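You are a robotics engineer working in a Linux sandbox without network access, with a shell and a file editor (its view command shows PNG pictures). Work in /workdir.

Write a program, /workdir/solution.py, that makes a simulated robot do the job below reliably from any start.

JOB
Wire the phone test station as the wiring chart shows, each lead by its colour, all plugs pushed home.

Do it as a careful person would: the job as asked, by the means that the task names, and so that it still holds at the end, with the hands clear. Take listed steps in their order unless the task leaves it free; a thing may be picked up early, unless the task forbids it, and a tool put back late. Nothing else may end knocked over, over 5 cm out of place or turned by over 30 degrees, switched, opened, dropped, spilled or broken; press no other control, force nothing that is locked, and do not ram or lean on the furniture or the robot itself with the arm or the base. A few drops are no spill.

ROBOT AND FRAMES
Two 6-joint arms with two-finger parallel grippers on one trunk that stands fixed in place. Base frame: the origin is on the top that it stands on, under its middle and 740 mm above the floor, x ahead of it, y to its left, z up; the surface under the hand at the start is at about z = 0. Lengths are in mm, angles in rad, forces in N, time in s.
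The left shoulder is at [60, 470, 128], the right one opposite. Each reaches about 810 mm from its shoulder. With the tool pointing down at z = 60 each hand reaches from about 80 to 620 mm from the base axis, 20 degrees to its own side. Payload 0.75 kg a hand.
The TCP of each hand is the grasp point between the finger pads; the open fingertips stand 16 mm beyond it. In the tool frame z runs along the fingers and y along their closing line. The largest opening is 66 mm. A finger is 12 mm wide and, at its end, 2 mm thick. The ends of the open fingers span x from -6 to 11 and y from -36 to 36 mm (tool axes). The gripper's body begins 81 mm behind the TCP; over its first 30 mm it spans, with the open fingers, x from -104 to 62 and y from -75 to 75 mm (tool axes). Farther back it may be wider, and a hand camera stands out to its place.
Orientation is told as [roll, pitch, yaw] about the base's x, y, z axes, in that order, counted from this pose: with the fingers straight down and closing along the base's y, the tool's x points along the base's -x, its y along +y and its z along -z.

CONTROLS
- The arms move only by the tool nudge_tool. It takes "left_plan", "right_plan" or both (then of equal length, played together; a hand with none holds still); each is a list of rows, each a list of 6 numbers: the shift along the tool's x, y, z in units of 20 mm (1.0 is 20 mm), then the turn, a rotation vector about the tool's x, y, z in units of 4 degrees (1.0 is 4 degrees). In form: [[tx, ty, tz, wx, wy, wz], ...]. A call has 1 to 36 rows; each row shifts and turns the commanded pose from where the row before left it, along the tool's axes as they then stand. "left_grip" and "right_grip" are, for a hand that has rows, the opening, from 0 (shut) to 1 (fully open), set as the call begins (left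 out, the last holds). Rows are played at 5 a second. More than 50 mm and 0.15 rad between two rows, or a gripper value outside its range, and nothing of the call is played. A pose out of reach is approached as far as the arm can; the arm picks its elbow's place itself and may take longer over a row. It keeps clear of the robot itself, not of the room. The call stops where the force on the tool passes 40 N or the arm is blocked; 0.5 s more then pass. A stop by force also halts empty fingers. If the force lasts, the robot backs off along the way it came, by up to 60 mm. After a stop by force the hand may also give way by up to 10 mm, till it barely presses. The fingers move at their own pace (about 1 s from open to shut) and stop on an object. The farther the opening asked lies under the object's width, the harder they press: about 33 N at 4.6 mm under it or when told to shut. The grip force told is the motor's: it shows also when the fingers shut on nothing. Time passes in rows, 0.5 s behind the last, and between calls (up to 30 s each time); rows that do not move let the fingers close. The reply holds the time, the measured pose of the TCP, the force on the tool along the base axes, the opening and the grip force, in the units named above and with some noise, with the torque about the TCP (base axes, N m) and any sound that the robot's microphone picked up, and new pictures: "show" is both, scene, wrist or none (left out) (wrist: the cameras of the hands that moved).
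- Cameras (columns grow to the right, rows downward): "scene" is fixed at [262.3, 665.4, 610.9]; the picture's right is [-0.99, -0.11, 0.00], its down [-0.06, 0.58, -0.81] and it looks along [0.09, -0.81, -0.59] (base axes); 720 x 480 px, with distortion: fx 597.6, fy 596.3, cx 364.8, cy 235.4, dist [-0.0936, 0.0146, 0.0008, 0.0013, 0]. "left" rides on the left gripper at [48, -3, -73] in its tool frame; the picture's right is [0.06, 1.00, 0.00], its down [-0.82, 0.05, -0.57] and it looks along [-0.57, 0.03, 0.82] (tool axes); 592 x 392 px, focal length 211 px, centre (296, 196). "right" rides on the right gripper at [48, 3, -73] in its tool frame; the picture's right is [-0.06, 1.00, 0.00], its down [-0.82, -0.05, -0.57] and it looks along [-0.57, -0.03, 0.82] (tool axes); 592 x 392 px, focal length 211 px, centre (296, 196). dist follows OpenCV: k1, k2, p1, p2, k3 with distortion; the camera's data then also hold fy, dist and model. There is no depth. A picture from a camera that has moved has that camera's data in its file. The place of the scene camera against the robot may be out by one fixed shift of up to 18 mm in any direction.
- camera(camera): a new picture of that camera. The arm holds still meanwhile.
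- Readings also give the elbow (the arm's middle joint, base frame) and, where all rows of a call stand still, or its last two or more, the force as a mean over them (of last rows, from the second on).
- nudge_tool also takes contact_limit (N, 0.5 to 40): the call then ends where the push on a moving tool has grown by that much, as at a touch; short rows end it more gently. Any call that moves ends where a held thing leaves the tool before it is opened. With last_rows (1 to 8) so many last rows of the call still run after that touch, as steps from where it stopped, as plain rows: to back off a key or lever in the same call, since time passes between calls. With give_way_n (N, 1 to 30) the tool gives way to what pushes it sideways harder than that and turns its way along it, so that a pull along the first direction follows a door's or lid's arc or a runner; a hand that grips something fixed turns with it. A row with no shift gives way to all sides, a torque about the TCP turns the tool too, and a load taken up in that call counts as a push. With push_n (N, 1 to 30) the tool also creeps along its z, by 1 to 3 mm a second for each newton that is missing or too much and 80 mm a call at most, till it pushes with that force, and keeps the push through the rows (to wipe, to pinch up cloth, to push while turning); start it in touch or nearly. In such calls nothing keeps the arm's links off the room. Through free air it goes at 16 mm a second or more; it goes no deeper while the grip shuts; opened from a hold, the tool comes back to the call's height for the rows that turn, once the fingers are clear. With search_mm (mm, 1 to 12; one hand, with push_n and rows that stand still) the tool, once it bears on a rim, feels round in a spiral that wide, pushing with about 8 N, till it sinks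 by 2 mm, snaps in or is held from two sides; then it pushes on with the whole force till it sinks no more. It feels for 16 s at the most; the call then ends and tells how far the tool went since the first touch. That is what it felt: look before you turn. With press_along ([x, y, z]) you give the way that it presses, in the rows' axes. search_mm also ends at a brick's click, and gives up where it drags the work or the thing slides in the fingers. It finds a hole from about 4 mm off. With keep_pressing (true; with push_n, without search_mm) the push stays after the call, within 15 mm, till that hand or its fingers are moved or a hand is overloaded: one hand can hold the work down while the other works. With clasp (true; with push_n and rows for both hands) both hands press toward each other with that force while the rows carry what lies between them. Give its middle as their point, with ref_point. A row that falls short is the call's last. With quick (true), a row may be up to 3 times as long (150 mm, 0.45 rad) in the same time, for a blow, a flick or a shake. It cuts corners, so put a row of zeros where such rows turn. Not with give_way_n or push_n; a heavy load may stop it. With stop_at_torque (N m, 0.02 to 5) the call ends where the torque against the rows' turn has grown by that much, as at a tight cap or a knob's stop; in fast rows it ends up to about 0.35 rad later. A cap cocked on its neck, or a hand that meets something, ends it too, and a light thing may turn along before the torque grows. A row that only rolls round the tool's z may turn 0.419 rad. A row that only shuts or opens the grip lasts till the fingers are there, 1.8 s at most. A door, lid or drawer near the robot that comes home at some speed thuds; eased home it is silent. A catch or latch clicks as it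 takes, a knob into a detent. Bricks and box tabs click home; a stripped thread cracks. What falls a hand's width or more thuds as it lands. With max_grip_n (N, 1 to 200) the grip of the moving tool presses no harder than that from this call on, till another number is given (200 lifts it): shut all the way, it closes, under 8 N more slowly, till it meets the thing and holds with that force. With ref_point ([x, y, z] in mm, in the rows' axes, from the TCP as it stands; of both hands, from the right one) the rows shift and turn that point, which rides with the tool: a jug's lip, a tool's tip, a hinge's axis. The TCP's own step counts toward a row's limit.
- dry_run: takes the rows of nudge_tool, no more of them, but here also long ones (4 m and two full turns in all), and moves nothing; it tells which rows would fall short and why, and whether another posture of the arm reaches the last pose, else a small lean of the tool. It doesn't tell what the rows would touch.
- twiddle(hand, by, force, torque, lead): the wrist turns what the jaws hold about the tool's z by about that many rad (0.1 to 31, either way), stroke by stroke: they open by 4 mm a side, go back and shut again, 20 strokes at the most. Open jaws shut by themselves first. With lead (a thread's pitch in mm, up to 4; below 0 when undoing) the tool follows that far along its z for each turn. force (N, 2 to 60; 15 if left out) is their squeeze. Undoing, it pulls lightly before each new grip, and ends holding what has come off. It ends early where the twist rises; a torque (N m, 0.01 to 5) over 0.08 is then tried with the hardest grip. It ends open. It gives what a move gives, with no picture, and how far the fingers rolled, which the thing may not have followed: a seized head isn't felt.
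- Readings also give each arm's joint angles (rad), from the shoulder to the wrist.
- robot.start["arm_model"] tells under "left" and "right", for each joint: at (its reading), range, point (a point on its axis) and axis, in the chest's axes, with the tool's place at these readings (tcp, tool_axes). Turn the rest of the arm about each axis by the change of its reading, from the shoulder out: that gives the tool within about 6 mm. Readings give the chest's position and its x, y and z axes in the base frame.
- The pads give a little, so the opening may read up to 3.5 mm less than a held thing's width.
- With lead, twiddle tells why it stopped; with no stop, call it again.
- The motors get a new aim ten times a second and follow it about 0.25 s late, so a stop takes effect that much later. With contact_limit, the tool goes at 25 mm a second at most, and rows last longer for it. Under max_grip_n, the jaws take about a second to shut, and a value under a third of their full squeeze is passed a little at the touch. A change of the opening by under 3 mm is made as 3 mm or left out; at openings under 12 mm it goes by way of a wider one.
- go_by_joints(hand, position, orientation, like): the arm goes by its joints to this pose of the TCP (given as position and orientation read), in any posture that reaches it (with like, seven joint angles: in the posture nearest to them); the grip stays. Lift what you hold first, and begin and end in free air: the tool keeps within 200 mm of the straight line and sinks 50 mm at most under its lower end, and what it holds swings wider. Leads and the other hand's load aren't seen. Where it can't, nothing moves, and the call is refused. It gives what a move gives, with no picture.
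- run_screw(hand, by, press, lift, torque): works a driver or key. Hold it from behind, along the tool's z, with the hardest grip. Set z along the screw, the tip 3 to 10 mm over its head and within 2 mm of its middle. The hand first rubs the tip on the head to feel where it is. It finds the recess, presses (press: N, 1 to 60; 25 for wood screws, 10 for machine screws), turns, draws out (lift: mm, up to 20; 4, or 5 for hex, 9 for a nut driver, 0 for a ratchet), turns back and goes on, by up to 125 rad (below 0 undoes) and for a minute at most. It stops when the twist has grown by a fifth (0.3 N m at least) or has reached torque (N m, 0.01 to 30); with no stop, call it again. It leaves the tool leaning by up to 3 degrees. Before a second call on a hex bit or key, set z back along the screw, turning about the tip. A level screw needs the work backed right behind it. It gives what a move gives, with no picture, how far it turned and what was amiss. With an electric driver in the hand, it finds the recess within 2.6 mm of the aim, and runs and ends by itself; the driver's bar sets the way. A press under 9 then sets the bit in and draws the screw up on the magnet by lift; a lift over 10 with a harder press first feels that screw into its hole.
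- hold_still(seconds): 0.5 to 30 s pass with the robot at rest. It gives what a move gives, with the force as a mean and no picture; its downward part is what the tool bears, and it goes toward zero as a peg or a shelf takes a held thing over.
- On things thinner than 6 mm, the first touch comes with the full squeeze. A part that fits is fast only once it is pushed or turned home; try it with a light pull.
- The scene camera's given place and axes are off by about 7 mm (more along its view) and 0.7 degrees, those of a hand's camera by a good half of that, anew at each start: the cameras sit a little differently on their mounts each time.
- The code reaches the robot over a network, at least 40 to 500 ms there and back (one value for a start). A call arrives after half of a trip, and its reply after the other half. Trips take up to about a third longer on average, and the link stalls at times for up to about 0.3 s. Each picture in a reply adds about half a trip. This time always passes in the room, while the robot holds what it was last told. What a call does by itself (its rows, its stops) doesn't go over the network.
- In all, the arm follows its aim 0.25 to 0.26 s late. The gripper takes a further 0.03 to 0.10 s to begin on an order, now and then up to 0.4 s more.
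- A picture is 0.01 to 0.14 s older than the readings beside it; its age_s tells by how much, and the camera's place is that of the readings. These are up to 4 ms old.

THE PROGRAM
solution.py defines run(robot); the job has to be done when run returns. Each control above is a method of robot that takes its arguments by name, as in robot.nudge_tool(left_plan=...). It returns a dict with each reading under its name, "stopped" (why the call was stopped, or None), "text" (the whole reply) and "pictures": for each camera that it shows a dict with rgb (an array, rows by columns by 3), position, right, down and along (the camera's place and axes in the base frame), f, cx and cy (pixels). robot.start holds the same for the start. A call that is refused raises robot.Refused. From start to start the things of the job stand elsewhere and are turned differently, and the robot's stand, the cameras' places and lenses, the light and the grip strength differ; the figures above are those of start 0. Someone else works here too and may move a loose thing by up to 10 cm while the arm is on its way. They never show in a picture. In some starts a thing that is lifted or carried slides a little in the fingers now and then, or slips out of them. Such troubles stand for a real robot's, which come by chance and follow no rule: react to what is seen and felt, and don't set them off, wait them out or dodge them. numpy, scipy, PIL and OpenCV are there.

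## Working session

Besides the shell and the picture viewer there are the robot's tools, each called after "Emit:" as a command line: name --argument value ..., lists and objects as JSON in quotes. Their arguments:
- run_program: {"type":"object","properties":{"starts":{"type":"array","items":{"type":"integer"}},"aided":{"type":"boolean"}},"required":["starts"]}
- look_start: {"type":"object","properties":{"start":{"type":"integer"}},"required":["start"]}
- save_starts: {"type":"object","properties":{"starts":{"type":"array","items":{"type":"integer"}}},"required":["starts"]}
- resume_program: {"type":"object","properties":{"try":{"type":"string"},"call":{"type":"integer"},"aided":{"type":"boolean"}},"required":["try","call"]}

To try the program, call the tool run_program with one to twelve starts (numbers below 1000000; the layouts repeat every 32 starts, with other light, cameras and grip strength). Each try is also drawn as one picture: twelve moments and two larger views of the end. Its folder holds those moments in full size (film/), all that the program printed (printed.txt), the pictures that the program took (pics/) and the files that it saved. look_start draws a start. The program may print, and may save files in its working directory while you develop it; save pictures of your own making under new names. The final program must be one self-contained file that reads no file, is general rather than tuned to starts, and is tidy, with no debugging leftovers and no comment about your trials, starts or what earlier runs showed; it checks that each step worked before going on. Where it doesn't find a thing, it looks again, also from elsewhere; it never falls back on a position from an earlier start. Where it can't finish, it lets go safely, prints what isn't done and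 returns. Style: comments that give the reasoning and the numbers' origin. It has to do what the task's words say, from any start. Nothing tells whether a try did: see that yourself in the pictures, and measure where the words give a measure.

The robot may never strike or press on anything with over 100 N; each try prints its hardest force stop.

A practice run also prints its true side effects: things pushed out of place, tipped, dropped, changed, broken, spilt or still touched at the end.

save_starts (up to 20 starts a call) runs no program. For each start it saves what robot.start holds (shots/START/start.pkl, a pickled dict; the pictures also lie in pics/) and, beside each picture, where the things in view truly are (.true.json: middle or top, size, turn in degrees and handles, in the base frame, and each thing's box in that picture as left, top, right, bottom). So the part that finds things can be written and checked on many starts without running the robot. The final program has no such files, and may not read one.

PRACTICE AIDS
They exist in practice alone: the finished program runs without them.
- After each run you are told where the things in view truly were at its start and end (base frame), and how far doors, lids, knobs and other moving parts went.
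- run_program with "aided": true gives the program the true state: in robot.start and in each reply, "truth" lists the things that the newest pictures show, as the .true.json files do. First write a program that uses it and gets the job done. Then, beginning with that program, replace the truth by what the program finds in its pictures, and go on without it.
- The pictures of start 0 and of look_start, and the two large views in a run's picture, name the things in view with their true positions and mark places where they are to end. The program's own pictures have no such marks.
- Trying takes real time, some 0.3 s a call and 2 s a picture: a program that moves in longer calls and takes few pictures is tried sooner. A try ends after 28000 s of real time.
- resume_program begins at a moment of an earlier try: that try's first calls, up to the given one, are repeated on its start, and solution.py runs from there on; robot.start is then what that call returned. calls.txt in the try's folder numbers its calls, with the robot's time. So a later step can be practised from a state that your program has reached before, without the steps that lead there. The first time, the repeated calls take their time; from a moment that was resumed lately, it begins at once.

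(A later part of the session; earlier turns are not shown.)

```bash
cd /workdir; wc -l src/*.py dev.py; cat src/h_job.py
```

```text
   195 src/a_arm.py
   180 src/b_shapes.py
    87 src/c_hand.py
   155 src/d_world.py
   341 src/e_plugs.py
    56 src/f_sockets.py
   152 src/g_rig.py
   691 src/h_job.py
     4 src/z_main.py
    65 dev.py
  1926 total


# ---------------------------------------------------------------- the job

# The wiring chart: each lead's wide and narrow end.
WIRING = {"yellow": ("computer READER", "battery reader LINK"),
          "black": ("computer PHONE", "pink phone"),
          "red": ("meter OUT", "green phone"),
          "blue": ("charger POWER", "meter IN")}
NEIGHBOURS = [("black", "yellow"), ("yellow", "blue"), ("blue", "red")]     # as the leads lie, from the left


class Grip:
    """How a hand takes a lead. `place` is where the fingertips meet the bench, in the frame of
    the plug's foot: beside the body, or else beside the cable."""

    def __init__(self, hand, lean, kind, place=None):
        self.hand, self.lean, self.on_body = hand, lean, place is None
        self.place = along(-10) if self.on_body else place
        self.width = kind.width if self.on_body else CABLE
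        self.opening = self.width + (12 if self.on_body else 9)
        self.slant = 0.0        # how far the hand comes from behind, for each mm that it comes down
        self.shut = None        # the opening once the fingers have hold
        self.shallow = False    # whether they stood on something, and have hold of the plug's top only

    def pose(self, plug, height=0.0):
        """The tool's pose. The tip's lowest corner is 4 mm behind the middle of its edge."""
        axes = tool_axes(0, self.lean)
        return plug.foot @ self.place @ frame(axes, (-4 - self.slant * max(height - 12, 0), 0, height) - axes @ (TIP_NEAR * [1, 0, 1]))


def trail_places(plug, trail):
    """Frames along the cable that face the plug, in the frame of its foot."""
    points = apply(invert(plug.foot), trail) * [1, 1, 0]
    return [frame(about_z(np.arctan2(*(ahead - behind)[1::-1])), point)
            for ahead, point, behind in zip(points, points[1:], points[2:])]


class Job(Rig):
    def __init__(self, robot):
        super().__init__(robot)
        self.seen = {}          # (colour, kind): the plug as last seen lying on the bench
        self.mirages = []       # things that were taken for plugs, and weren't
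        self.home = {}          # socket: the colour of the plug that is in it
        self.held = None        # the plug that the busy hand has, in the tool's frame
        self.chance = np.random.default_rng(0)      # so that a second search looks from other places

    def mouth(self, socket):
        return self.world.station @ socket.place

    # ------------------------------------------------------------ finding a plug

    def remember(self, sight, colour):
        """Notes the loose plugs of this colour, and those of leads that haven't been seen yet."""
        eye = sight.camera[:3, 3]
        for lead in WIRING:
            seated = [apply(self.mouth(socket), (-12, 0, 0)) for socket in self.home if self.home[socket] == lead]
            if lead != colour and (seated or (lead, WIDE) in self.seen or (lead, NARROW) in self.seen):
                continue
            loose = [SOCKETS[name].kind for name in WIRING[lead] if SOCKETS[name] not in self.home]
            for plug in sight.find(lead, loose[0] if len(loose) == 1 else None)[::-1]:
                ray = (plug.middle - eye) / np.linalg.norm(plug.middle - eye)
                note("      saw", lead, plug.kind.name, plug.middle[:2].round(), round(np.degrees(plug.heading)), round(plug.merit, 2)) if plug.merit > 0.3 else 0
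                if plug.merit > 0.42 and all(np.linalg.norm(np.cross(spot - eye, ray)) > 14 for spot in seated) \
                        and all(other.colour != lead or np.linalg.norm(other.middle - plug.middle) > 12 for other in self.mirages):
                    self.seen[lead, plug.kind] = plug

    def nearer_first(self, spot, favourite=None):
        return sorted(self.hands, key=lambda hand: (hand is not favourite, -spot[1] * hand.sign - 40 * (hand is self.busy)))

    def locate(self, colour, socket, near):
        """Looks down on the plug: where it was last seen, or else all over the bench from `near` outward."""
        key = colour, socket.kind
        spots = lattice(np.arange(self.world.state[0] - 80, 100, -120), np.arange(-300, 301, 150), [0])
        spots = sorted(spots + np.r_[self.chance.uniform(-30, 30, 2), 0], key=lambda spot: np.linalg.norm((spot - near) * [1.5, 1, 0]))
        spots.insert(0, near)
        for _ in range(len(spots) + 6):
            hint = self.seen.pop(key, None)
            if hint is None and not spots:
                break
            spot = spots.pop(0) if hint is None else hint.middle
            grip = hint and self.direct_grip(hint, socket)
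            sight = self.look_down(spot, self.nearer_first(spot, grip and grip.hand))
            if sight:
                note("   look", self.robot.n, self.busy.side, spot[:2].round(), self.world.fit)
                self.remember(sight, colour)
                if key in self.seen and np.linalg.norm((self.seen[key].middle - spot) * [0.6, 1, 0]) < 35:
                    return sight, self.seen.pop(key)
        return None, None

    # ------------------------------------------------------------ choosing a grip

    def can_hold(self, grip, plug, heights=(0, 55)):
        """Whether the hand can come down on the lead; under a phone's edge it has to come at a slant."""
        for grip.slant in (0.0, 0.7):
            if all(self.clear(grip.pose(plug, height), grip.opening) for height in np.linspace(*heights, 5)):
                return all(self.posture(grip.hand, grip.pose(plug, height)) is not None for height in heights) \
                    and not any(self.brushes(grip, plug, self.mouth(socket)) for socket in self.home)
        return False

    def brushes(self, grip, plug, mouth):
        """Whether the fingers, which widen upward, would meet another plug that is home in this
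        mouth, or the stiff first stretch of its cable."""
        if not 15 < np.linalg.norm(mouth[:3, 3] - plug.pose[:3, 3]) < 250:
            return False
        points = apply(mouth, np.vstack([lattice((-2, -12, -24), (-8, 8), [0]), lattice((-33, -42, -50), [0], [-2])]))
        x, y, z = np.vstack([apply(invert(grip.pose(plug, height)), points) for height in (0, 12, 24, 36)]).T
        up = TIP_NEAR[2] - z
        return np.any((up > -4) & (-2 - 0.33 * up < x) & (x < 14 + 0.25 * up) & (np.abs(y) < grip.opening / 2 + 4 + 0.47 * up))

    def direct_grip(self, plug, socket):
        """A grip with which one hand can both pick the plug up and push it in. At these leans
        the fingers stay clear of the device's front, and the camera sees the socket."""
        seated = plug.at(self.mouth(socket))
        for hand in sorted(self.hands, key=lambda hand: -seated.middle[1] * hand.sign):
            for lean in (0.5, 0.6, 0.7, 0.38, 0.25):
                grip = Grip(hand, lean, plug.kind)
                if self.can_hold(grip, plug) and self.can_hold(copy.copy(grip), seated, (0, 40)):
                    return grip
        return None

    def crossed(self, sight, clutter, place, back, front, half):
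        """About how many mm2 of other cables lie on or hang over a rectangle of the bench.
        Plugged leads sag from the sockets' height to the bench within some 150 mm."""
        top = np.interp(self.world.state[0] - place[0, 3], (50, 170), (42, 10))
        spots = lattice(np.arange(back, front + 0.1), np.arange(-half, half + 0.1), np.arange(2, top, 4))
        return np.mean(sight.read(clutter, apply(place, spots))) * (front - back) * 2 * half

    def shifting_grip(self, sight, clutter, plug, trail, toward, shun):
        """The grip that other cables hinder least. `shun` are places that failed. One on the cable
        is the last resort, as it twists the lead."""
        options = []
        for place in [None] + trail_places(plug, trail)[1:]:
            grip = Grip(None, 0, plug.kind, place)
            spot = plug.foot @ grip.place
            cost = self.crossed(sight, clutter, spot, -8, 9, grip.opening / 2 + 1.5) \
                + 0.2 * self.crossed(sight, clutter, spot, -14, 14, grip.opening / 2 + 7) \
                + 0.1 * np.linalg.norm(grip.place[:2, 3]) + 80 * sum(np.linalg.norm(spot[:2, 3] - old) < 14 for old in shun)
            options.append((cost + (0 if grip.on_body else 110), place))
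        hands = sorted(self.hands, key=lambda hand: -(plug.middle[1] + toward / 2) * hand.sign)
        for cost, place in sorted(options, key=lambda option: option[0]):
            for hand in hands:
                for lean in (0.3, 0.1, 0.5, -0.1) if place is None else (0.05, 0.25, -0.15, 0.45):
                    grip = Grip(hand, lean, plug.kind, place)
                    if self.can_hold(grip, plug):
                        note("   shift grip", hand.side, lean, grip.place[:2, 3].round(), round(cost, 1), len(trail))
                        return grip
        raise Setback("no hand can take the lead where it lies")

    def free_spot(self, sight, grip, plug, socket, zone):
        """Where to lay the plug down, clear of cables, so that it can be taken to its socket.
        If this hand can reach that far, its y is within `zone`."""
        mouth = self.mouth(socket)[:3, 3]
        spots = lattice(mouth[0] - np.arange(70, 260, 15), self.world.state[1] + np.arange(-435, 406, 15), (0, -0.4, 0.4, -0.8, 0.8))
        costs = (np.linalg.norm(spots[:, :2] - plug.pose[:2, 3], axis=1) + 50 * np.abs(spots[:, 2])
                 + np.linalg.norm(spots[:, :2] - (mouth - 110 * X)[:2], axis=1)) / 2
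        short = np.maximum(zone[0] - spots[:, 1], spots[:, 1] - zone[1])
        costs += 2 * np.clip(short + 30, 0, 30) + 1e4 * (short > 0)
        for other in (SOCKETS[name] for name in WIRING[plug.colour] if name != socket.name):
            apart = spots[:, :2] - self.mouth(other)[:2, 3]
            if other in self.home:
                # The cable is 380 mm long, and needs some of that to bend.
                costs += 1e6 * (np.linalg.norm(apart, axis=1) > 250)
            else:
                # Before that socket the lead's other end is going to hang.
                costs += 150 * (np.abs(apart[:, 1]) < 45)
        spots, costs = spots[costs < 1e6], costs[costs < 1e6]
        places = [plug.at(frame(about_z(heading), (x, y, plug.kind.height / 2))) for x, y, heading in spots]

        def best(costs):
            stopgap = None
            for k in np.argsort(costs):
                if stopgap and costs[k] > 1e4 and zone[0] <= stopgap.pose[1, 3] <= zone[1]:
                    break
                if self.can_hold(copy.copy(grip), places[k]):
                    # The plug won't come to rest quite where it is put.
                    if all(self.direct_grip(places[k].at(shifted(places[k].pose, Y * aside)), socket) for aside in (-15, 15)):
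                        return places[k]
                    stopgap = stopgap or places[k]
            if stopgap is None:
                raise Setback("there is no room to lay the plug down")
            return stopgap

        spot = best(costs)
        if np.linalg.norm(spot.middle - plug.middle) > 60 and not self.held:
            sight = self.look_down(spot.middle, [grip.hand]) or sight
        area = lattice(np.arange(-54, 22, 3), np.arange(-33, 34, 3), [5])
        weights = np.minimum(1, np.exp((14 - np.hypot(area[:, 1], np.maximum(np.abs(area[:, 0] + 12) - 14, 0))) / 8))
        points = np.array([apply(place.pose, area * [1, 1, 0]) for place in places])
        doubt = np.where(np.linalg.norm(points - sight.camera[:3, 3], axis=-1) < 290,
                         0.15 * (1 - sight.read(sight.bench, points)), 0.15)
        return best(costs + 10 * (sight.read(sight.clutter(), points) + doubt) @ weights)

    # ------------------------------------------------------------ picking up and laying down

    def take(self, grip, plug):
        """Shuts the fingers on a lead that lies on the bench or hangs in a socket."""
        hand = grip.hand
        self.travel(hand, grip.pose(plug, 55), pace=40, grip=66, show="wrist")
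        sight = self.look(hand)
        before = plug  # DEV
        plug = sight.from_behind(plug)
        note("   hover", self.robot.n, round(plug.merit, 2), gap(before.pose, plug.pose) * [1, 1, 1, 57, 57, 57], self.world.fit)
        if plug.merit < 0.3:
            raise Setback("the plug isn't where it was")
        if grip.on_body and plug.pitch > 0.15:
            # The hand leans less, so that the plug sits in it as a level one would.
            upright = Grip(hand, max(grip.lean - plug.pitch, 0), plug.kind)
            if self.can_hold(upright, plug):
                grip.lean, grip.slant = upright.lean, upright.slant
        if not grip.on_body:
            places = trail_places(plug, sight.trail(plug)) + [shifted(grip.place, 8 * Z)]
            nearest = min(places, key=lambda place: np.linalg.norm(place[:3, 3] - grip.place[:3, 3]))
            grip.place = frame(grip.place[:3, :3], nearest[:3, 3] * [1, 1, 0])

        # The fingers go down shut and open low, which pushes aside the cables that hang nearby.
        self.go(hand, *[grip.pose(plug, 52)] * 4, grip=2)
        self.go(hand, grip.pose(plug, 17 if grip.on_body else 10), pace=12)
        self.check_way(hand)
        hand.play([hand.aim] * 3, grip=grip.opening, show="wrist" if grip.on_body else "none")
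        self.check_way(hand)
        if grip.on_body:
            before = plug  # DEV
            plug = self.look(hand).track(plug, 6, 1.0)
            note("   close", self.robot.n, round(plug.merit, 2), gap(before.pose, plug.pose) * [1, 1, 1, 57, 57, 57])
            if plug.merit < 0.25:
                raise Setback("the plug isn't between the fingers")
        self.settle(hand, grip.pose(plug, 12 if grip.on_body else 7), 2.0, pace=12)

        # The fingertips are set on the bench, so that they reach as far down the sides as they can;
        # but lightly, or they couldn't slide shut.
        goal, lying = grip.pose(plug), plug.foot[2, 3] < 20
        self.go(hand, grip.pose(plug, -0.5), pace=6, free=False)
        for _ in range(4 * lying):
            high = self.world.tool(hand)[2, 3] - goal[2, 3]
            note("   down", gap(goal, self.world.tool(hand))[:3], hand.force)
            if hand.force[2] > 2.5 or high < -1.5:
                break
            hand.play([shifted(hand.aim, -Z * np.clip(high, 0.7, 2))] * 3)
        if hand.force[2] > 8:
            hand.play([hand.pressing(hand.aim, hand.force * (1 - 5 / hand.force[2]))] * 3)
        hand.play([hand.aim] * 5, grip=0)
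        note("   shut", self.robot.n, hand.opening, gap(goal, self.world.tool(hand))[:3], hand.force)
        if grip.on_body and hand.opening < 1:
            self.mirages.append(plug)
        # The opening tells a plug, even one that is tilted or on its side, from a cable, and from a plug with one beside it.
< truncated lines 259-442 >
...)
        touch = shifted(hand.aim, inward * max(0, -0.5 - first[0]))
        hand.play([touch] * 2 + [hand.pressing(touch, inward * force) for force in (1, 2, 3, 4, 5, 6, 6)])
        loaded = self.tip(mouth)
        note("      load", self.robot.n, loaded, hand.force, hand.halted)
        if loaded[0] > -0.6:
            # Pushed round in a circle, a nose that has missed the mouth slides away on the front.
            hand.play([hand.pressing(touch, mouth[:3, :3] @ (6, 3.5 * np.cos(angle), 3.5 * np.sin(angle)))
                       for angle in np.linspace(0, 2 * np.pi, 13)] + [hand.pressing(touch, 6 * inward)] * 2)
            note("      wiggle", self.tip(mouth), hand.force, hand.halted)
        for force in (9, 13, 17, 21, 25, 29):
            tip = self.tip(mouth)
            rest = shifted(touch, inward * max(0, tip[0] - max(first[0], -0.5)))
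            if "snap" in hand.heard:
                # The snap comes up to a millimetre before the end of the way.
                self.push(hand, rest, mouth, min(max(force + 2, 19), 29))
                break
            if not -0.6 < tip[0] < nose + 2.5 or np.hypot(*tip[1:]) > 3 or np.hypot(*(tip - loaded)[1:]) > 1.7:
                break
            self.push(hand, rest, mouth, force)
        hand.relax()
        note("   press", self.robot.n, hand.heard, self.tip(mouth), hand.force)
        if "snap" in hand.heard:
            return True
        if not -0.6 < loaded[0] < 2.2:
            # The nose met the front early or late. Under this load it should have read 0.5 mm.
            self.farther(hand, np.clip(0.5 - loaded[0], -4, 4))
        for _ in range(2):
            self.go(hand, shifted(self.world.tool(hand), -inward * (14 + max(0, self.tip(mouth)[0]))), pace=6, free=False)
            if self.tip(mouth)[0] < -6:
                return False
        hand.relax()        # the socket holds the plug against a pull
        return True

    def insert(self, grip, socket):
        """The mouth takes the nose within a millimetre, so it is tried at spots about that far apart.
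        A miss may shift the plug in the fingers, so it is sized up each time."""
        self.farther(grip.hand, 1.0)      # the mean by which noses meet the front earlier than seen
        for aside in ((0, 0), (0, 0), (0, 1.1), (0, -1.1), self.chance.uniform(-1.8, 1.8, 2)):
            self.size_up(grip, socket)
            mouth = self.mouth(socket) @ shifted(np.eye(4), (0, *aside))
            note("   peck", aside)
            if self.line_up(grip, mouth) and self.press(grip.hand, mouth):
                self.home[socket] = self.held.colour
                self.let_go(grip.hand)
                if "snap" not in grip.hand.heard:
                    self.inspect(socket, doubtful=True)
                return
        raise Setback("the plug doesn't go in")

    def connect(self, colour, socket, zone=(-np.inf, np.inf)):
        """Finds the plug, frees it or passes it to the other hand if need be, and pushes it home.
        Where the socket's y is not within `zone`, the plug is only laid down in the zone."""
        mouth, shun = self.mouth(socket)[:3, 3], []
        near, parking = mouth - 110 * X, not zone[0] < mouth[1] < zone[1]
        for _ in range(8):
            if socket in self.home:
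                return
            grip = None
            try:
                sight, plug = self.locate(colour, socket, near)
                if plug is None or parking and zone[0] - 12 < plug.middle[1] < zone[1] + 12:
                    self.seen.update({(colour, socket.kind): plug} if plug else {})
                    return
                near, trail = plug.middle, sight.trail(plug)
                clutter = sight.clutter(plug, trail)
                grip = None if parking else self.direct_grip(plug, socket)
                note(self.robot.n, colour, socket.name, plug.middle[:2].round(), round(np.degrees(plug.heading)), "merit", round(plug.merit, 2), "crossed", round(self.crossed(sight, clutter, plug.foot, -plug.kind.length - 3, plug.kind.nose, plug.kind.width / 2 + 7)), grip and (grip.hand.side, grip.lean), "PARK %s" % np.round(zone) if parking else "")
                spot = None
                if not grip or any(np.linalg.norm((plug.foot @ grip.place)[:2, 3] - old) < 14 for old in shun):
                    grip = self.shifting_grip(sight, clutter, plug, trail, np.clip(mouth[1], *zone), shun)
                    spot = self.free_spot(sight, grip, plug, socket, zone)
                    note("   spot", spot.middle[:2].round(), round(np.degrees(spot.heading)))
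                pull = self.pull_for(sight, clutter, grip, plug)
                note("   pull", round(pull))
                self.take(grip, plug)
                self.lift(grip, pull)
                if spot is None and (grip.shallow or self.askew(grip)):
                    spot = self.free_spot(sight, grip, plug, socket, zone)
                toward = spot.middle if spot else mouth - 100 * X
                if np.isfinite(zone).any() and abs(toward[1] - plug.middle[1]) > 80:
                    self.swing(grip.hand, toward)
                if spot:
                    self.lay_down(grip, spot)
                else:
                    self.insert(grip, socket)
            except Setback as setback:
                note("SETBACK", self.robot.n, setback)
                if self.held:
                    near = (self.world.tool(self.busy) @ self.held.pose)[:3, 3]
                elif grip:
                    shun.append((plug.foot @ grip.place)[:2, 3])
                self.recover()

    # ------------------------------------------------------------ keeping the leads apart

    def loose_ends(self, colour):
        """A lead's plugs that are found lying loose, by their sockets."""
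        plugs = {}
        for socket in (SOCKETS[name] for name in WIRING[colour] if SOCKETS[name] not in self.home):
            plug = self.locate(colour, socket, self.mouth(socket)[:3, 3] - 110 * X)[1]
            if plug:
                self.seen[colour, socket.kind] = plugs[socket] = plug
        return plugs

    def ends(self, colour):
        """A lead's open sockets. Where both are, the plug that lies farther their way is first,
        so that it doesn't pass over the other and twist the lead."""
        sockets = [SOCKETS[name] for name in WIRING[colour] if SOCKETS[name] not in self.home]
        places = {socket: plug.middle[1] for socket, plug in self.loose_ends(colour).items()} if len(sockets) == 2 else {}
        way = np.sign(sum(self.mouth(socket)[1, 3] - y for socket, y in places.items()))
        return sorted(sockets, key=lambda socket: -way * places[socket] if socket in places else np.inf)

    def sweep(self):
        """Looks over all the leads. Gives their crossings, by the upper and the lower lead."""
        crossings, rows = {}, [70, 170, 270]
        for aside in (135, 0, -135):
            for back in rows:
                spot = np.r_[self.world.state[:2] + (-back, aside), 0]
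                sight = self.look_down(spot, self.nearer_first(spot))
                for pair in NEIGHBOURS + [pair[::-1] for pair in NEIGHBOURS] if sight else ():
                    for crossing in sight.crossings(*pair):
                        if crossing[0] < self.world.state[0]:
                            crossings.setdefault(pair, []).append(crossing)
                if sight:
                    self.remember(sight, None)
            rows.reverse()
        note("sweep", self.robot.n, *[f"{a}/{b} {np.round(spots)[:, :2].tolist()}" for (a, b), spots in crossings.items()])
        return {pair: np.mean(spots, axis=0) for pair, spots in crossings.items()}

    def unlink(self, upper, lower, rear):
        """Parts two loops that are linked: at the front `upper` lies on `lower`, and at `rear` under
        it. Its plug is laid between the other's two, which takes the front crossing away."""
        others = list(self.loose_ends(lower).values())
        plugs = self.loose_ends(upper)
        if len(others) < 2 or len(plugs) < 2:
            return
        between = (others[0].middle + others[1].middle) / 2
        socket = min(plugs, key=lambda socket: abs(plugs[socket].middle[1] - between[1]))
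        sight, plug = self.locate(upper, socket, plugs[socket].middle)
        if plug is None:
            return
        axes = about_z(np.angle(sum(np.exp(1j * other.heading) for other in others)))
        front = between + axes[:, 0] * ((rear - between) @ axes[:, 0] + np.linalg.norm(plug.pose[:3, 3] - rear))
        trail = sight.trail(plug)
        grip = self.shifting_grip(sight, sight.clutter(plug, trail), plug, trail, between[1], [])
        for back in range(0, 60, 10):
            spot = plug.at(frame(axes, (*(front - back * axes[:, 0])[:2], plug.kind.height / 2)))
            if spot.pose[0, 3] < self.world.state[0] - 35 and self.can_hold(copy.copy(grip), spot):
                note(self.robot.n, upper, socket.name, plug.middle[:2].round(), "UNLINK crossed 0", spot.middle[:2].round())
                self.take(grip, plug)
                self.lift(grip, 6)
                return self.lay_down(grip, spot)

    def pass_over(self, upper, lower):
        """Takes both ends of a lead across its neighbour, to the side on which it is to end up, before either
        end of that is moved. Else the two would link, and the one could draw the other's plugs out."""
        ours, theirs = ([self.mouth(SOCKETS[name])[1, 3] for name in WIRING[colour]] for colour in (upper, lower))
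        way = np.sign(sum(ours) - sum(theirs))
        limit = max((way * plug.middle[1] + 35 for plug in self.loose_ends(lower).values()), default=-1e3)
        # Should that lead have been dragged beyond the upper one's sockets, it has to come back over it anyway.
        limit = min(limit, max(way * y for y in ours) + 60)
        note("pass", upper, lower, round(way * limit))
        for socket in self.ends(upper):
            self.connect(upper, socket, sorted((way * limit, way * np.inf)))

    def sort_out(self):
        """The leads lie black, yellow, blue, red from the left, and end up yellow, black, red, blue. Two
        pairs thus change places, and a lead that lies on another has to be the one to move.
        Gives the order in which the leads then lie free to be plugged in."""
        for last in (False, False, True):
            on = self.attempt(self.sweep) or {}
            links = [pair for pair in on if pair[::-1] in on and on[pair][0] > on[pair[::-1]][0]]
            if last or not links:
                break
            for pair in links:
                self.attempt(self.unlink, *pair, on[pair[::-1]])
        # Black or red can only go inward once the other side has made room there.
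        if ("black", "yellow") in on:
            passes = [("blue", "red"), ("black", "yellow")]
        elif ("red", "blue") in on:
            passes = [("yellow", "black"), ("red", "blue")]
        elif ("yellow", "blue") in on:
            passes = [("yellow", "black"), ("blue", "red")]
        else:
            passes = [("blue", "red"), ("yellow", "black")]
        for upper, lower in passes:
            self.attempt(self.pass_over, upper, lower)
            if upper == "blue":
                # This plug lies where the black lead is going to hang.
                self.attempt(self.connect, "red", SOCKETS["meter OUT"])
        return [colour for pair in passes[::-1] for colour in pair[::-1]]

    # ------------------------------------------------------------ checking the work

    def inspect(self, socket, doubtful=False):
        """Looks whether a plug is home, as work on other leads may have tugged at it. One that
        stands out, or never snapped, is pushed again. Tells whether all was well."""
        plugs, shares = [], []
        for shift in ((0, 0, 0), (-25, 25, 0), (-25, -25, 0)):
            spot = apply(self.mouth(socket), -12 * X)
            sight = self.look_down(spot + shift, self.nearer_first(spot))
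            seated = Plug(self.home[socket], socket.kind, self.mouth(socket))
            plug = sight.in_socket(seated)
            plugs.append(plug.at(invert(seated.pose) @ plug.pose, plug.merit))
            shares.append(sight.share(seated))
            note("inspect", self.robot.n, socket.name, round(plug.merit, 2), round(-plugs[-1].pose[0, 3], 1), round(np.degrees(plug.heading)), sight.share(seated), self.world.fit)
            if plug.merit > 0.65:
                break
        plug = max(plugs, key=lambda plug: plug.merit)
        if plug.merit < 0.4 and any(share is not None and share < 0.6 for share in shares):
            del self.home[socket]
            return False
        # A plug that is home shows its body 0 to 1.3 mm before the mouth.
        if not doubtful and (plug.merit < 0.4 or plug.pose[0, 3] > -1.7 and abs(plug.heading) < 0.09):
            return True
        self.push_again(plug.at(self.mouth(socket) @ plug.pose), socket)
        return False

    def push_again(self, plug, socket):
        """Takes a plug that hangs in its socket, sets it straight and pushes it home."""
        grip = self.direct_grip(plug, socket)
        if grip is None:
            raise Setback("no hand can take the plug in its socket")
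        hand = grip.hand
        self.take(grip, plug)
        self.held = None        # whatever happens, it is to be left in the socket
        mouth = self.mouth(socket)
        straighten = frame(about_z(self.world.state[2] - plug.heading), (0, 0, 0))
        self.go(hand, mouth @ straighten @ invert(mouth) @ self.world.tool(hand), pace=3, free=False)
        rest = hand.aim
        for force in (8, 16, 22, 27):
            self.push(hand, rest, mouth, force)
        hand.relax()
        self.let_go(hand)

    def attempt(self, step, *arguments):
        """Runs a step; after a setback the hand is made safe."""
        try:
            return step(*arguments)
        except (Setback, self.robot.Refused) as setback:
            note("SETBACK", self.robot.n, setback)
            self.recover()
            return False

    def run(self):
        sound = []
        if any(self.attempt(self.survey) for _ in range(2)):
            order = self.sort_out()
            for _ in range(5):
                for colour in order:
                    for socket in self.attempt(self.ends, colour) or []:
                        self.attempt(self.connect, colour, socket)
                sound = [socket for socket in SOCKETS.values() if socket in self.home and self.attempt(self.inspect, socket)]
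                if len(sound) == len(SOCKETS):
                    break
        self.attempt(self.call, None)
        for colour, names in WIRING.items():
            for name in names:
                if SOCKETS[name] not in sound:
                    print(f"Not done: the {colour} lead isn't seen to be home in {name}.")
        print("home", len(self.home), "calls", self.robot.n)  # DEV
```

```bash
cd /workdir; sed -n 256,445p src/h_job.py
```

```text
    def lift(self, grip, pull):
        """Draws what is held back by `pull`, from under other cables, and lifts it."""
        hand = grip.hand
        here = self.world.tool(hand)
        back, pull = -about_z(heading_of(here))[:, 0], max(pull, 40 * grip.slant)
        while pull > 8 and not self.reaches(hand, 0, shifted(here, pull * back + 10 * Z)):
            pull *= 0.8
        self.go(hand, shifted(here, 4 * Z), shifted(here, pull * back + 12 * Z), shifted(here, pull * back + 55 * Z),
                pace=15, show="wrist" if grip.on_body else "none")
        self.check_grip(grip)
        if grip.on_body:
            self.check_free(grip)

    def swing(self, hand, toward):
        """Carries the held end most of the way to a spot as high up as arm and lead allow. The lead
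        then unfolds in the air, and doesn't sweep along the leads that it crosses."""
        here, poses = self.world.tool(hand), []
        tethers = [self.mouth(other)[:3, 3] for other in self.home if self.home[other] == self.held.colour]
        for share in (0, 0.4, 0.8):
            spot = here[:2, 3] + share * (toward[:2] - here[:2, 3])
            for z, lean in lattice(np.arange(240, 100, -20), (0.5, 0.8)):
                pose = frame(tool_axes(heading_of(here) * (1 - share), lean), (*spot, z))
                if all(np.linalg.norm(pose[:3, 3] - tether) < 330 for tether in tethers) \
                        and self.reaches(hand, 0, pose) and self.passable(hand, poses + [pose]):
                    poses.append(pose)
                    break
        note("   swing", *[pose[:3, 3].round() for pose in poses])
        if poses:
            self.go(hand, *poses, pace=25)

    def pull_for(self, sight, clutter, grip, plug):
        """How far to draw a lead back before lifting it: till the nose is out from under other
        cables, but not so far that the fingers drag a plugged lead along and pull it out."""
        kind, spot = plug.kind, plug.foot @ grip.place
        if grip.on_body and self.crossed(sight, clutter, plug.foot, -8, kind.nose, kind.width / 2) < 5:
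            return 6
        wanted = np.linalg.norm(grip.place[:2, 3]) + kind.nose + 6
        for pull in np.arange(24, wanted, 6):
            if self.crossed(sight, clutter, spot, 6 - pull, 12 - pull, grip.width / 2 + 6) > 6:
                return pull
        return wanted

    def check_way(self, hand):
        """In free air the force reads up to 5 N."""
        if np.linalg.norm(hand.force) > 7:
            raise Setback("something is in the fingers' way")

    def check_grip(self, grip):
        if grip.hand.opening < max(0.8, grip.shut - 2.5):
            raise Setback("the plug has slipped out of the fingers")

    def askew(self, grip):
        """Whether the pads fail to lie flat on the plug's sides. They give by some 0.6 mm."""
        return abs(grip.hand.opening + 0.6 - grip.width) > 0.7

    def check_free(self, grip):
        """A cable that has come up between the fingers lies on the plug's top."""
        sight, kind = Sight(self.view(grip.hand), self.world.camera(grip.hand), {}), self.held.kind
        top = lattice(np.arange(2 - kind.length, -1), np.arange(1.5, kind.width - 1) - kind.width / 2, [kind.height / 2])
        top = apply(self.world.tool(grip.hand) @ self.held.pose, top)
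        top = top[sight.view.sees(sight.pixels(top))]
        share = np.mean(sight.read(np.float32(sight.foreign(self.held.colour)), top)) if len(top) else 0.0
        note("   free", self.robot.n, len(top), round(share, 2))
        if share > 0.2:
            raise Setback("another cable lies on the plug")

    def let_go(self, hand, above=None):
        """Opens the fingers, and rises above where they are or above another pose."""
        self.held = None
        hand.play([hand.aim] * 3, grip=min(hand.opening + 12, 66))
        above = self.world.tool(hand) if above is None else above
        self.go(hand, shifted(above, 45 * Z - 10 * above[:3, 2]), pace=15)

    def lay_down(self, grip, spot):
        hand, goal = grip.hand, grip.pose(spot)
        lowest = apply(goal @ self.held.pose, np.vstack([spot.kind.nose_corners, spot.kind.parts[0]]))[:, 2].min()
        goal = shifted(goal, Z * max(-lowest, 0))
        self.travel(hand, shifted(goal, 15 * Z), 85)
        self.check_grip(grip)
        goals = [shifted(goal, Z)]
        if grip.on_body and hand.opening < spot.kind.height + 1.5:
            # It stands on its side. Tipped by 50 degrees it falls flat, either face up, which is all the same
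            # to the sockets. Its cable may resist one of the two ways. Without lean the gripper clears the bench.
            rolls = np.r_[self.chance.permutation([-0.9, 0.9]), self.chance.permutation([-0.7, 0.7])]
            tipped = [frame(about_z(spot.heading) @ turn(X * roll) @ FINGERS_DOWN, spot.middle + 24 * Z) for roll in rolls]
            goals = [pose for pose in tipped if self.reaches(hand, 20, pose) and self.passable(hand, [pose])] + goals
            note("   tip", len(goals))
        self.go(hand, goals[0], pace=7, free=False)
        self.seen[spot.colour, spot.kind] = spot
        self.let_go(hand, goal if len(goals) > 1 else None)

    def recover(self):
        """Lays down what is held, a little way from the station, and lifts the open hand."""
        hand = self.busy
        try:
            if self.held and hand.opening > 0.8:
                here = self.world.tool(hand)
                plug = self.held.at(here @ self.held.pose)
                lowest = min(plug.foot[2, 3], apply(here, TIP_NEAR)[2])
                here = shifted(here, -X * np.clip(plug.pose[0, 3] + 55 - self.world.state[0], 0, 55))
                self.go(hand, here, shifted(here, Z * (1 - lowest)), pace=12, free=False)
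        except Setback:
            pass
        self.held = None
        try:
            if self.world.tool(hand)[2, 3] < 75 or hand.opening < 20:
                self.let_go(hand)
        except Setback:
            hand.play([shifted(hand.aim, 40 * Z)] * 2)

    # ------------------------------------------------------------ plugging in

    def before(self, mouth, distance):
        """The tool's pose with the held plug's nose this far before a mouth."""
        return mouth @ along(-self.held.kind.nose - distance) @ invert(self.held.pose)

    def tip(self, mouth):
        """Where the held plug's nose is, in a mouth's frame."""
        return apply(invert(mouth) @ self.world.tool(self.busy) @ self.held.pose, (self.held.kind.nose, 0, 0))

    def farther(self, hand, ahead):
        """Takes the held plug to be that much farther ahead. Pictures leave a doubt mainly along
        the line of sight, so it is moved along that."""
        ray = apply(self.held.pose, self.held.kind.nose * X) - hand.mount[:3, 3]
        self.held.pose = shifted(self.held.pose, ray * ahead / (ray @ self.held.pose[:3, 0]))

    def size_up(self, grip, socket):
        """Sees how the plug sits in the fingers, with the pale bench behind it, and then finds the socket."""
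        hand, mouth = grip.hand, self.mouth(socket)[:3, 3]
        poses = [frame(tool_axes(0, lean), (mouth[0] - back, mouth[1], 60))
                 for lean, back in ((0.1, 100), (0.25, 115), (0.1, 80), (0.4, 120), (0.4, 80))]
        pose = next((pose for pose in poses if self.reaches(hand, 0, pose)), self.before(self.mouth(socket), 50))
        self.travel(hand, pose, 60 if abs(self.world.tool(hand)[1, 3] - mouth[1]) < 30 else 90, show="wrist")
        self.check_grip(grip)
        tool = self.world.tool(hand)
        sight = Sight(hand.view(1), self.world.camera(hand), self.world.devices())
        plug = sight.between_pads(self.held.at(tool @ self.held.pose))
        note("   held", self.robot.n, round(plug.merit, 2), gap(np.eye(4), invert(tool @ self.held.pose) @ plug.pose) * [1, 1, 1, 57, 57, 57])
        if plug.merit < 0.5 or self.askew(grip):
            raise Setback("the plug doesn't sit well in the fingers")
        self.held = plug.at(invert(tool) @ plug.pose)
        if not self.reaches(hand, grip.width, self.before(self.mouth(socket), -socket.kind.nose)):
            raise Setback("the plug sits too askew in the fingers")

        for distance in (40, 18):
            self.go(hand, self.before(self.mouth(socket), distance), pace=12, show="wrist")
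            sight = self.look(hand)
            found = socket.find(sight.view, sight.camera, self.mouth(socket))
            note("   socket", self.robot.n, round(socket.score, 2), self.world.fit, None if found is None else socket.moved)
            if found is not None:
                self.world.pin(hand, sight.view, socket.place[:3, 3], found)

    def line_up(self, grip, mouth):
        """Brings the nose before the mouth. The last stretch is always gone forward, as friction
        makes any small move in which a joint turns back go wrong by a millimetre or two."""
        for _ in range(5):
            self.go(grip.hand, self.before(mouth, 12), self.before(mouth, 3), pace=4)
            note("      nose", self.tip(mouth), grip.hand.force)
            touching = grip.hand.force @ mouth[:3, 0] < -4
            if touching or np.hypot(*self.tip(mouth)[1:]) < 0.8:
                break
        self.check_grip(grip)
        return touching or np.hypot(*self.tip(mouth)[1:]) < 2

    def push(self, hand, rest, mouth, force):
        """Pushes along the socket's axis; `rest` is the aim at which the tool wouldn't press."""
        hand.play([hand.pressing(rest, mouth[:3, 0] * force * share) for share in (0.85, 0.93, 1, 1)])
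        note("      push", force, self.held and self.tip(mouth), hand.force, hand.heard, hand.halted and hand.halted[:60])

    def press(self, hand, mouth):
        """Pushes the plug in, ever harder while the mouth holds its nose from the sides. Tells
        whether it is in; if not, the hand draws back."""
        inward, nose, hand.heard = mouth[:3, 0], self.held.kind.nose, ""
        first = self.tip(mouth)
        touch = shifted(hand.aim, inward * max(0, -0.5 - first[0]))
        hand.play([touch] * 2 + [hand.pressing(touch, inward * force) for force in (1, 2, 3, 4, 5, 6, 6)])
        loaded = self.tip(mouth)
        note("      load", self.robot.n, loaded, hand.force, hand.halted)
        if loaded[0] > -0.6:
            # Pushed round in a circle, a nose that has missed the mouth slides away on the front.
            hand.play([hand.pressing(touch, mouth[:3, :3] @ (6, 3.5 * np.cos(angle), 3.5 * np.sin(angle)))
                       for angle in np.linspace(0, 2 * np.pi, 13)] + [hand.pressing(touch, 6 * inward)] * 2)
            note("      wiggle", self.tip(mouth), hand.force, hand.halted)
        for force in (9, 13, 17, 21, 25, 29):
            tip = self.tip(mouth)
            rest = shifted(touch, inward * max(0, tip[0] - max(first[0], -0.5)))
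            if "snap" in hand.heard:
                # The snap comes up to a millimetre before the end of the way.
                self.push(hand, rest, mouth, min(max(force + 2, 19), 29))
```

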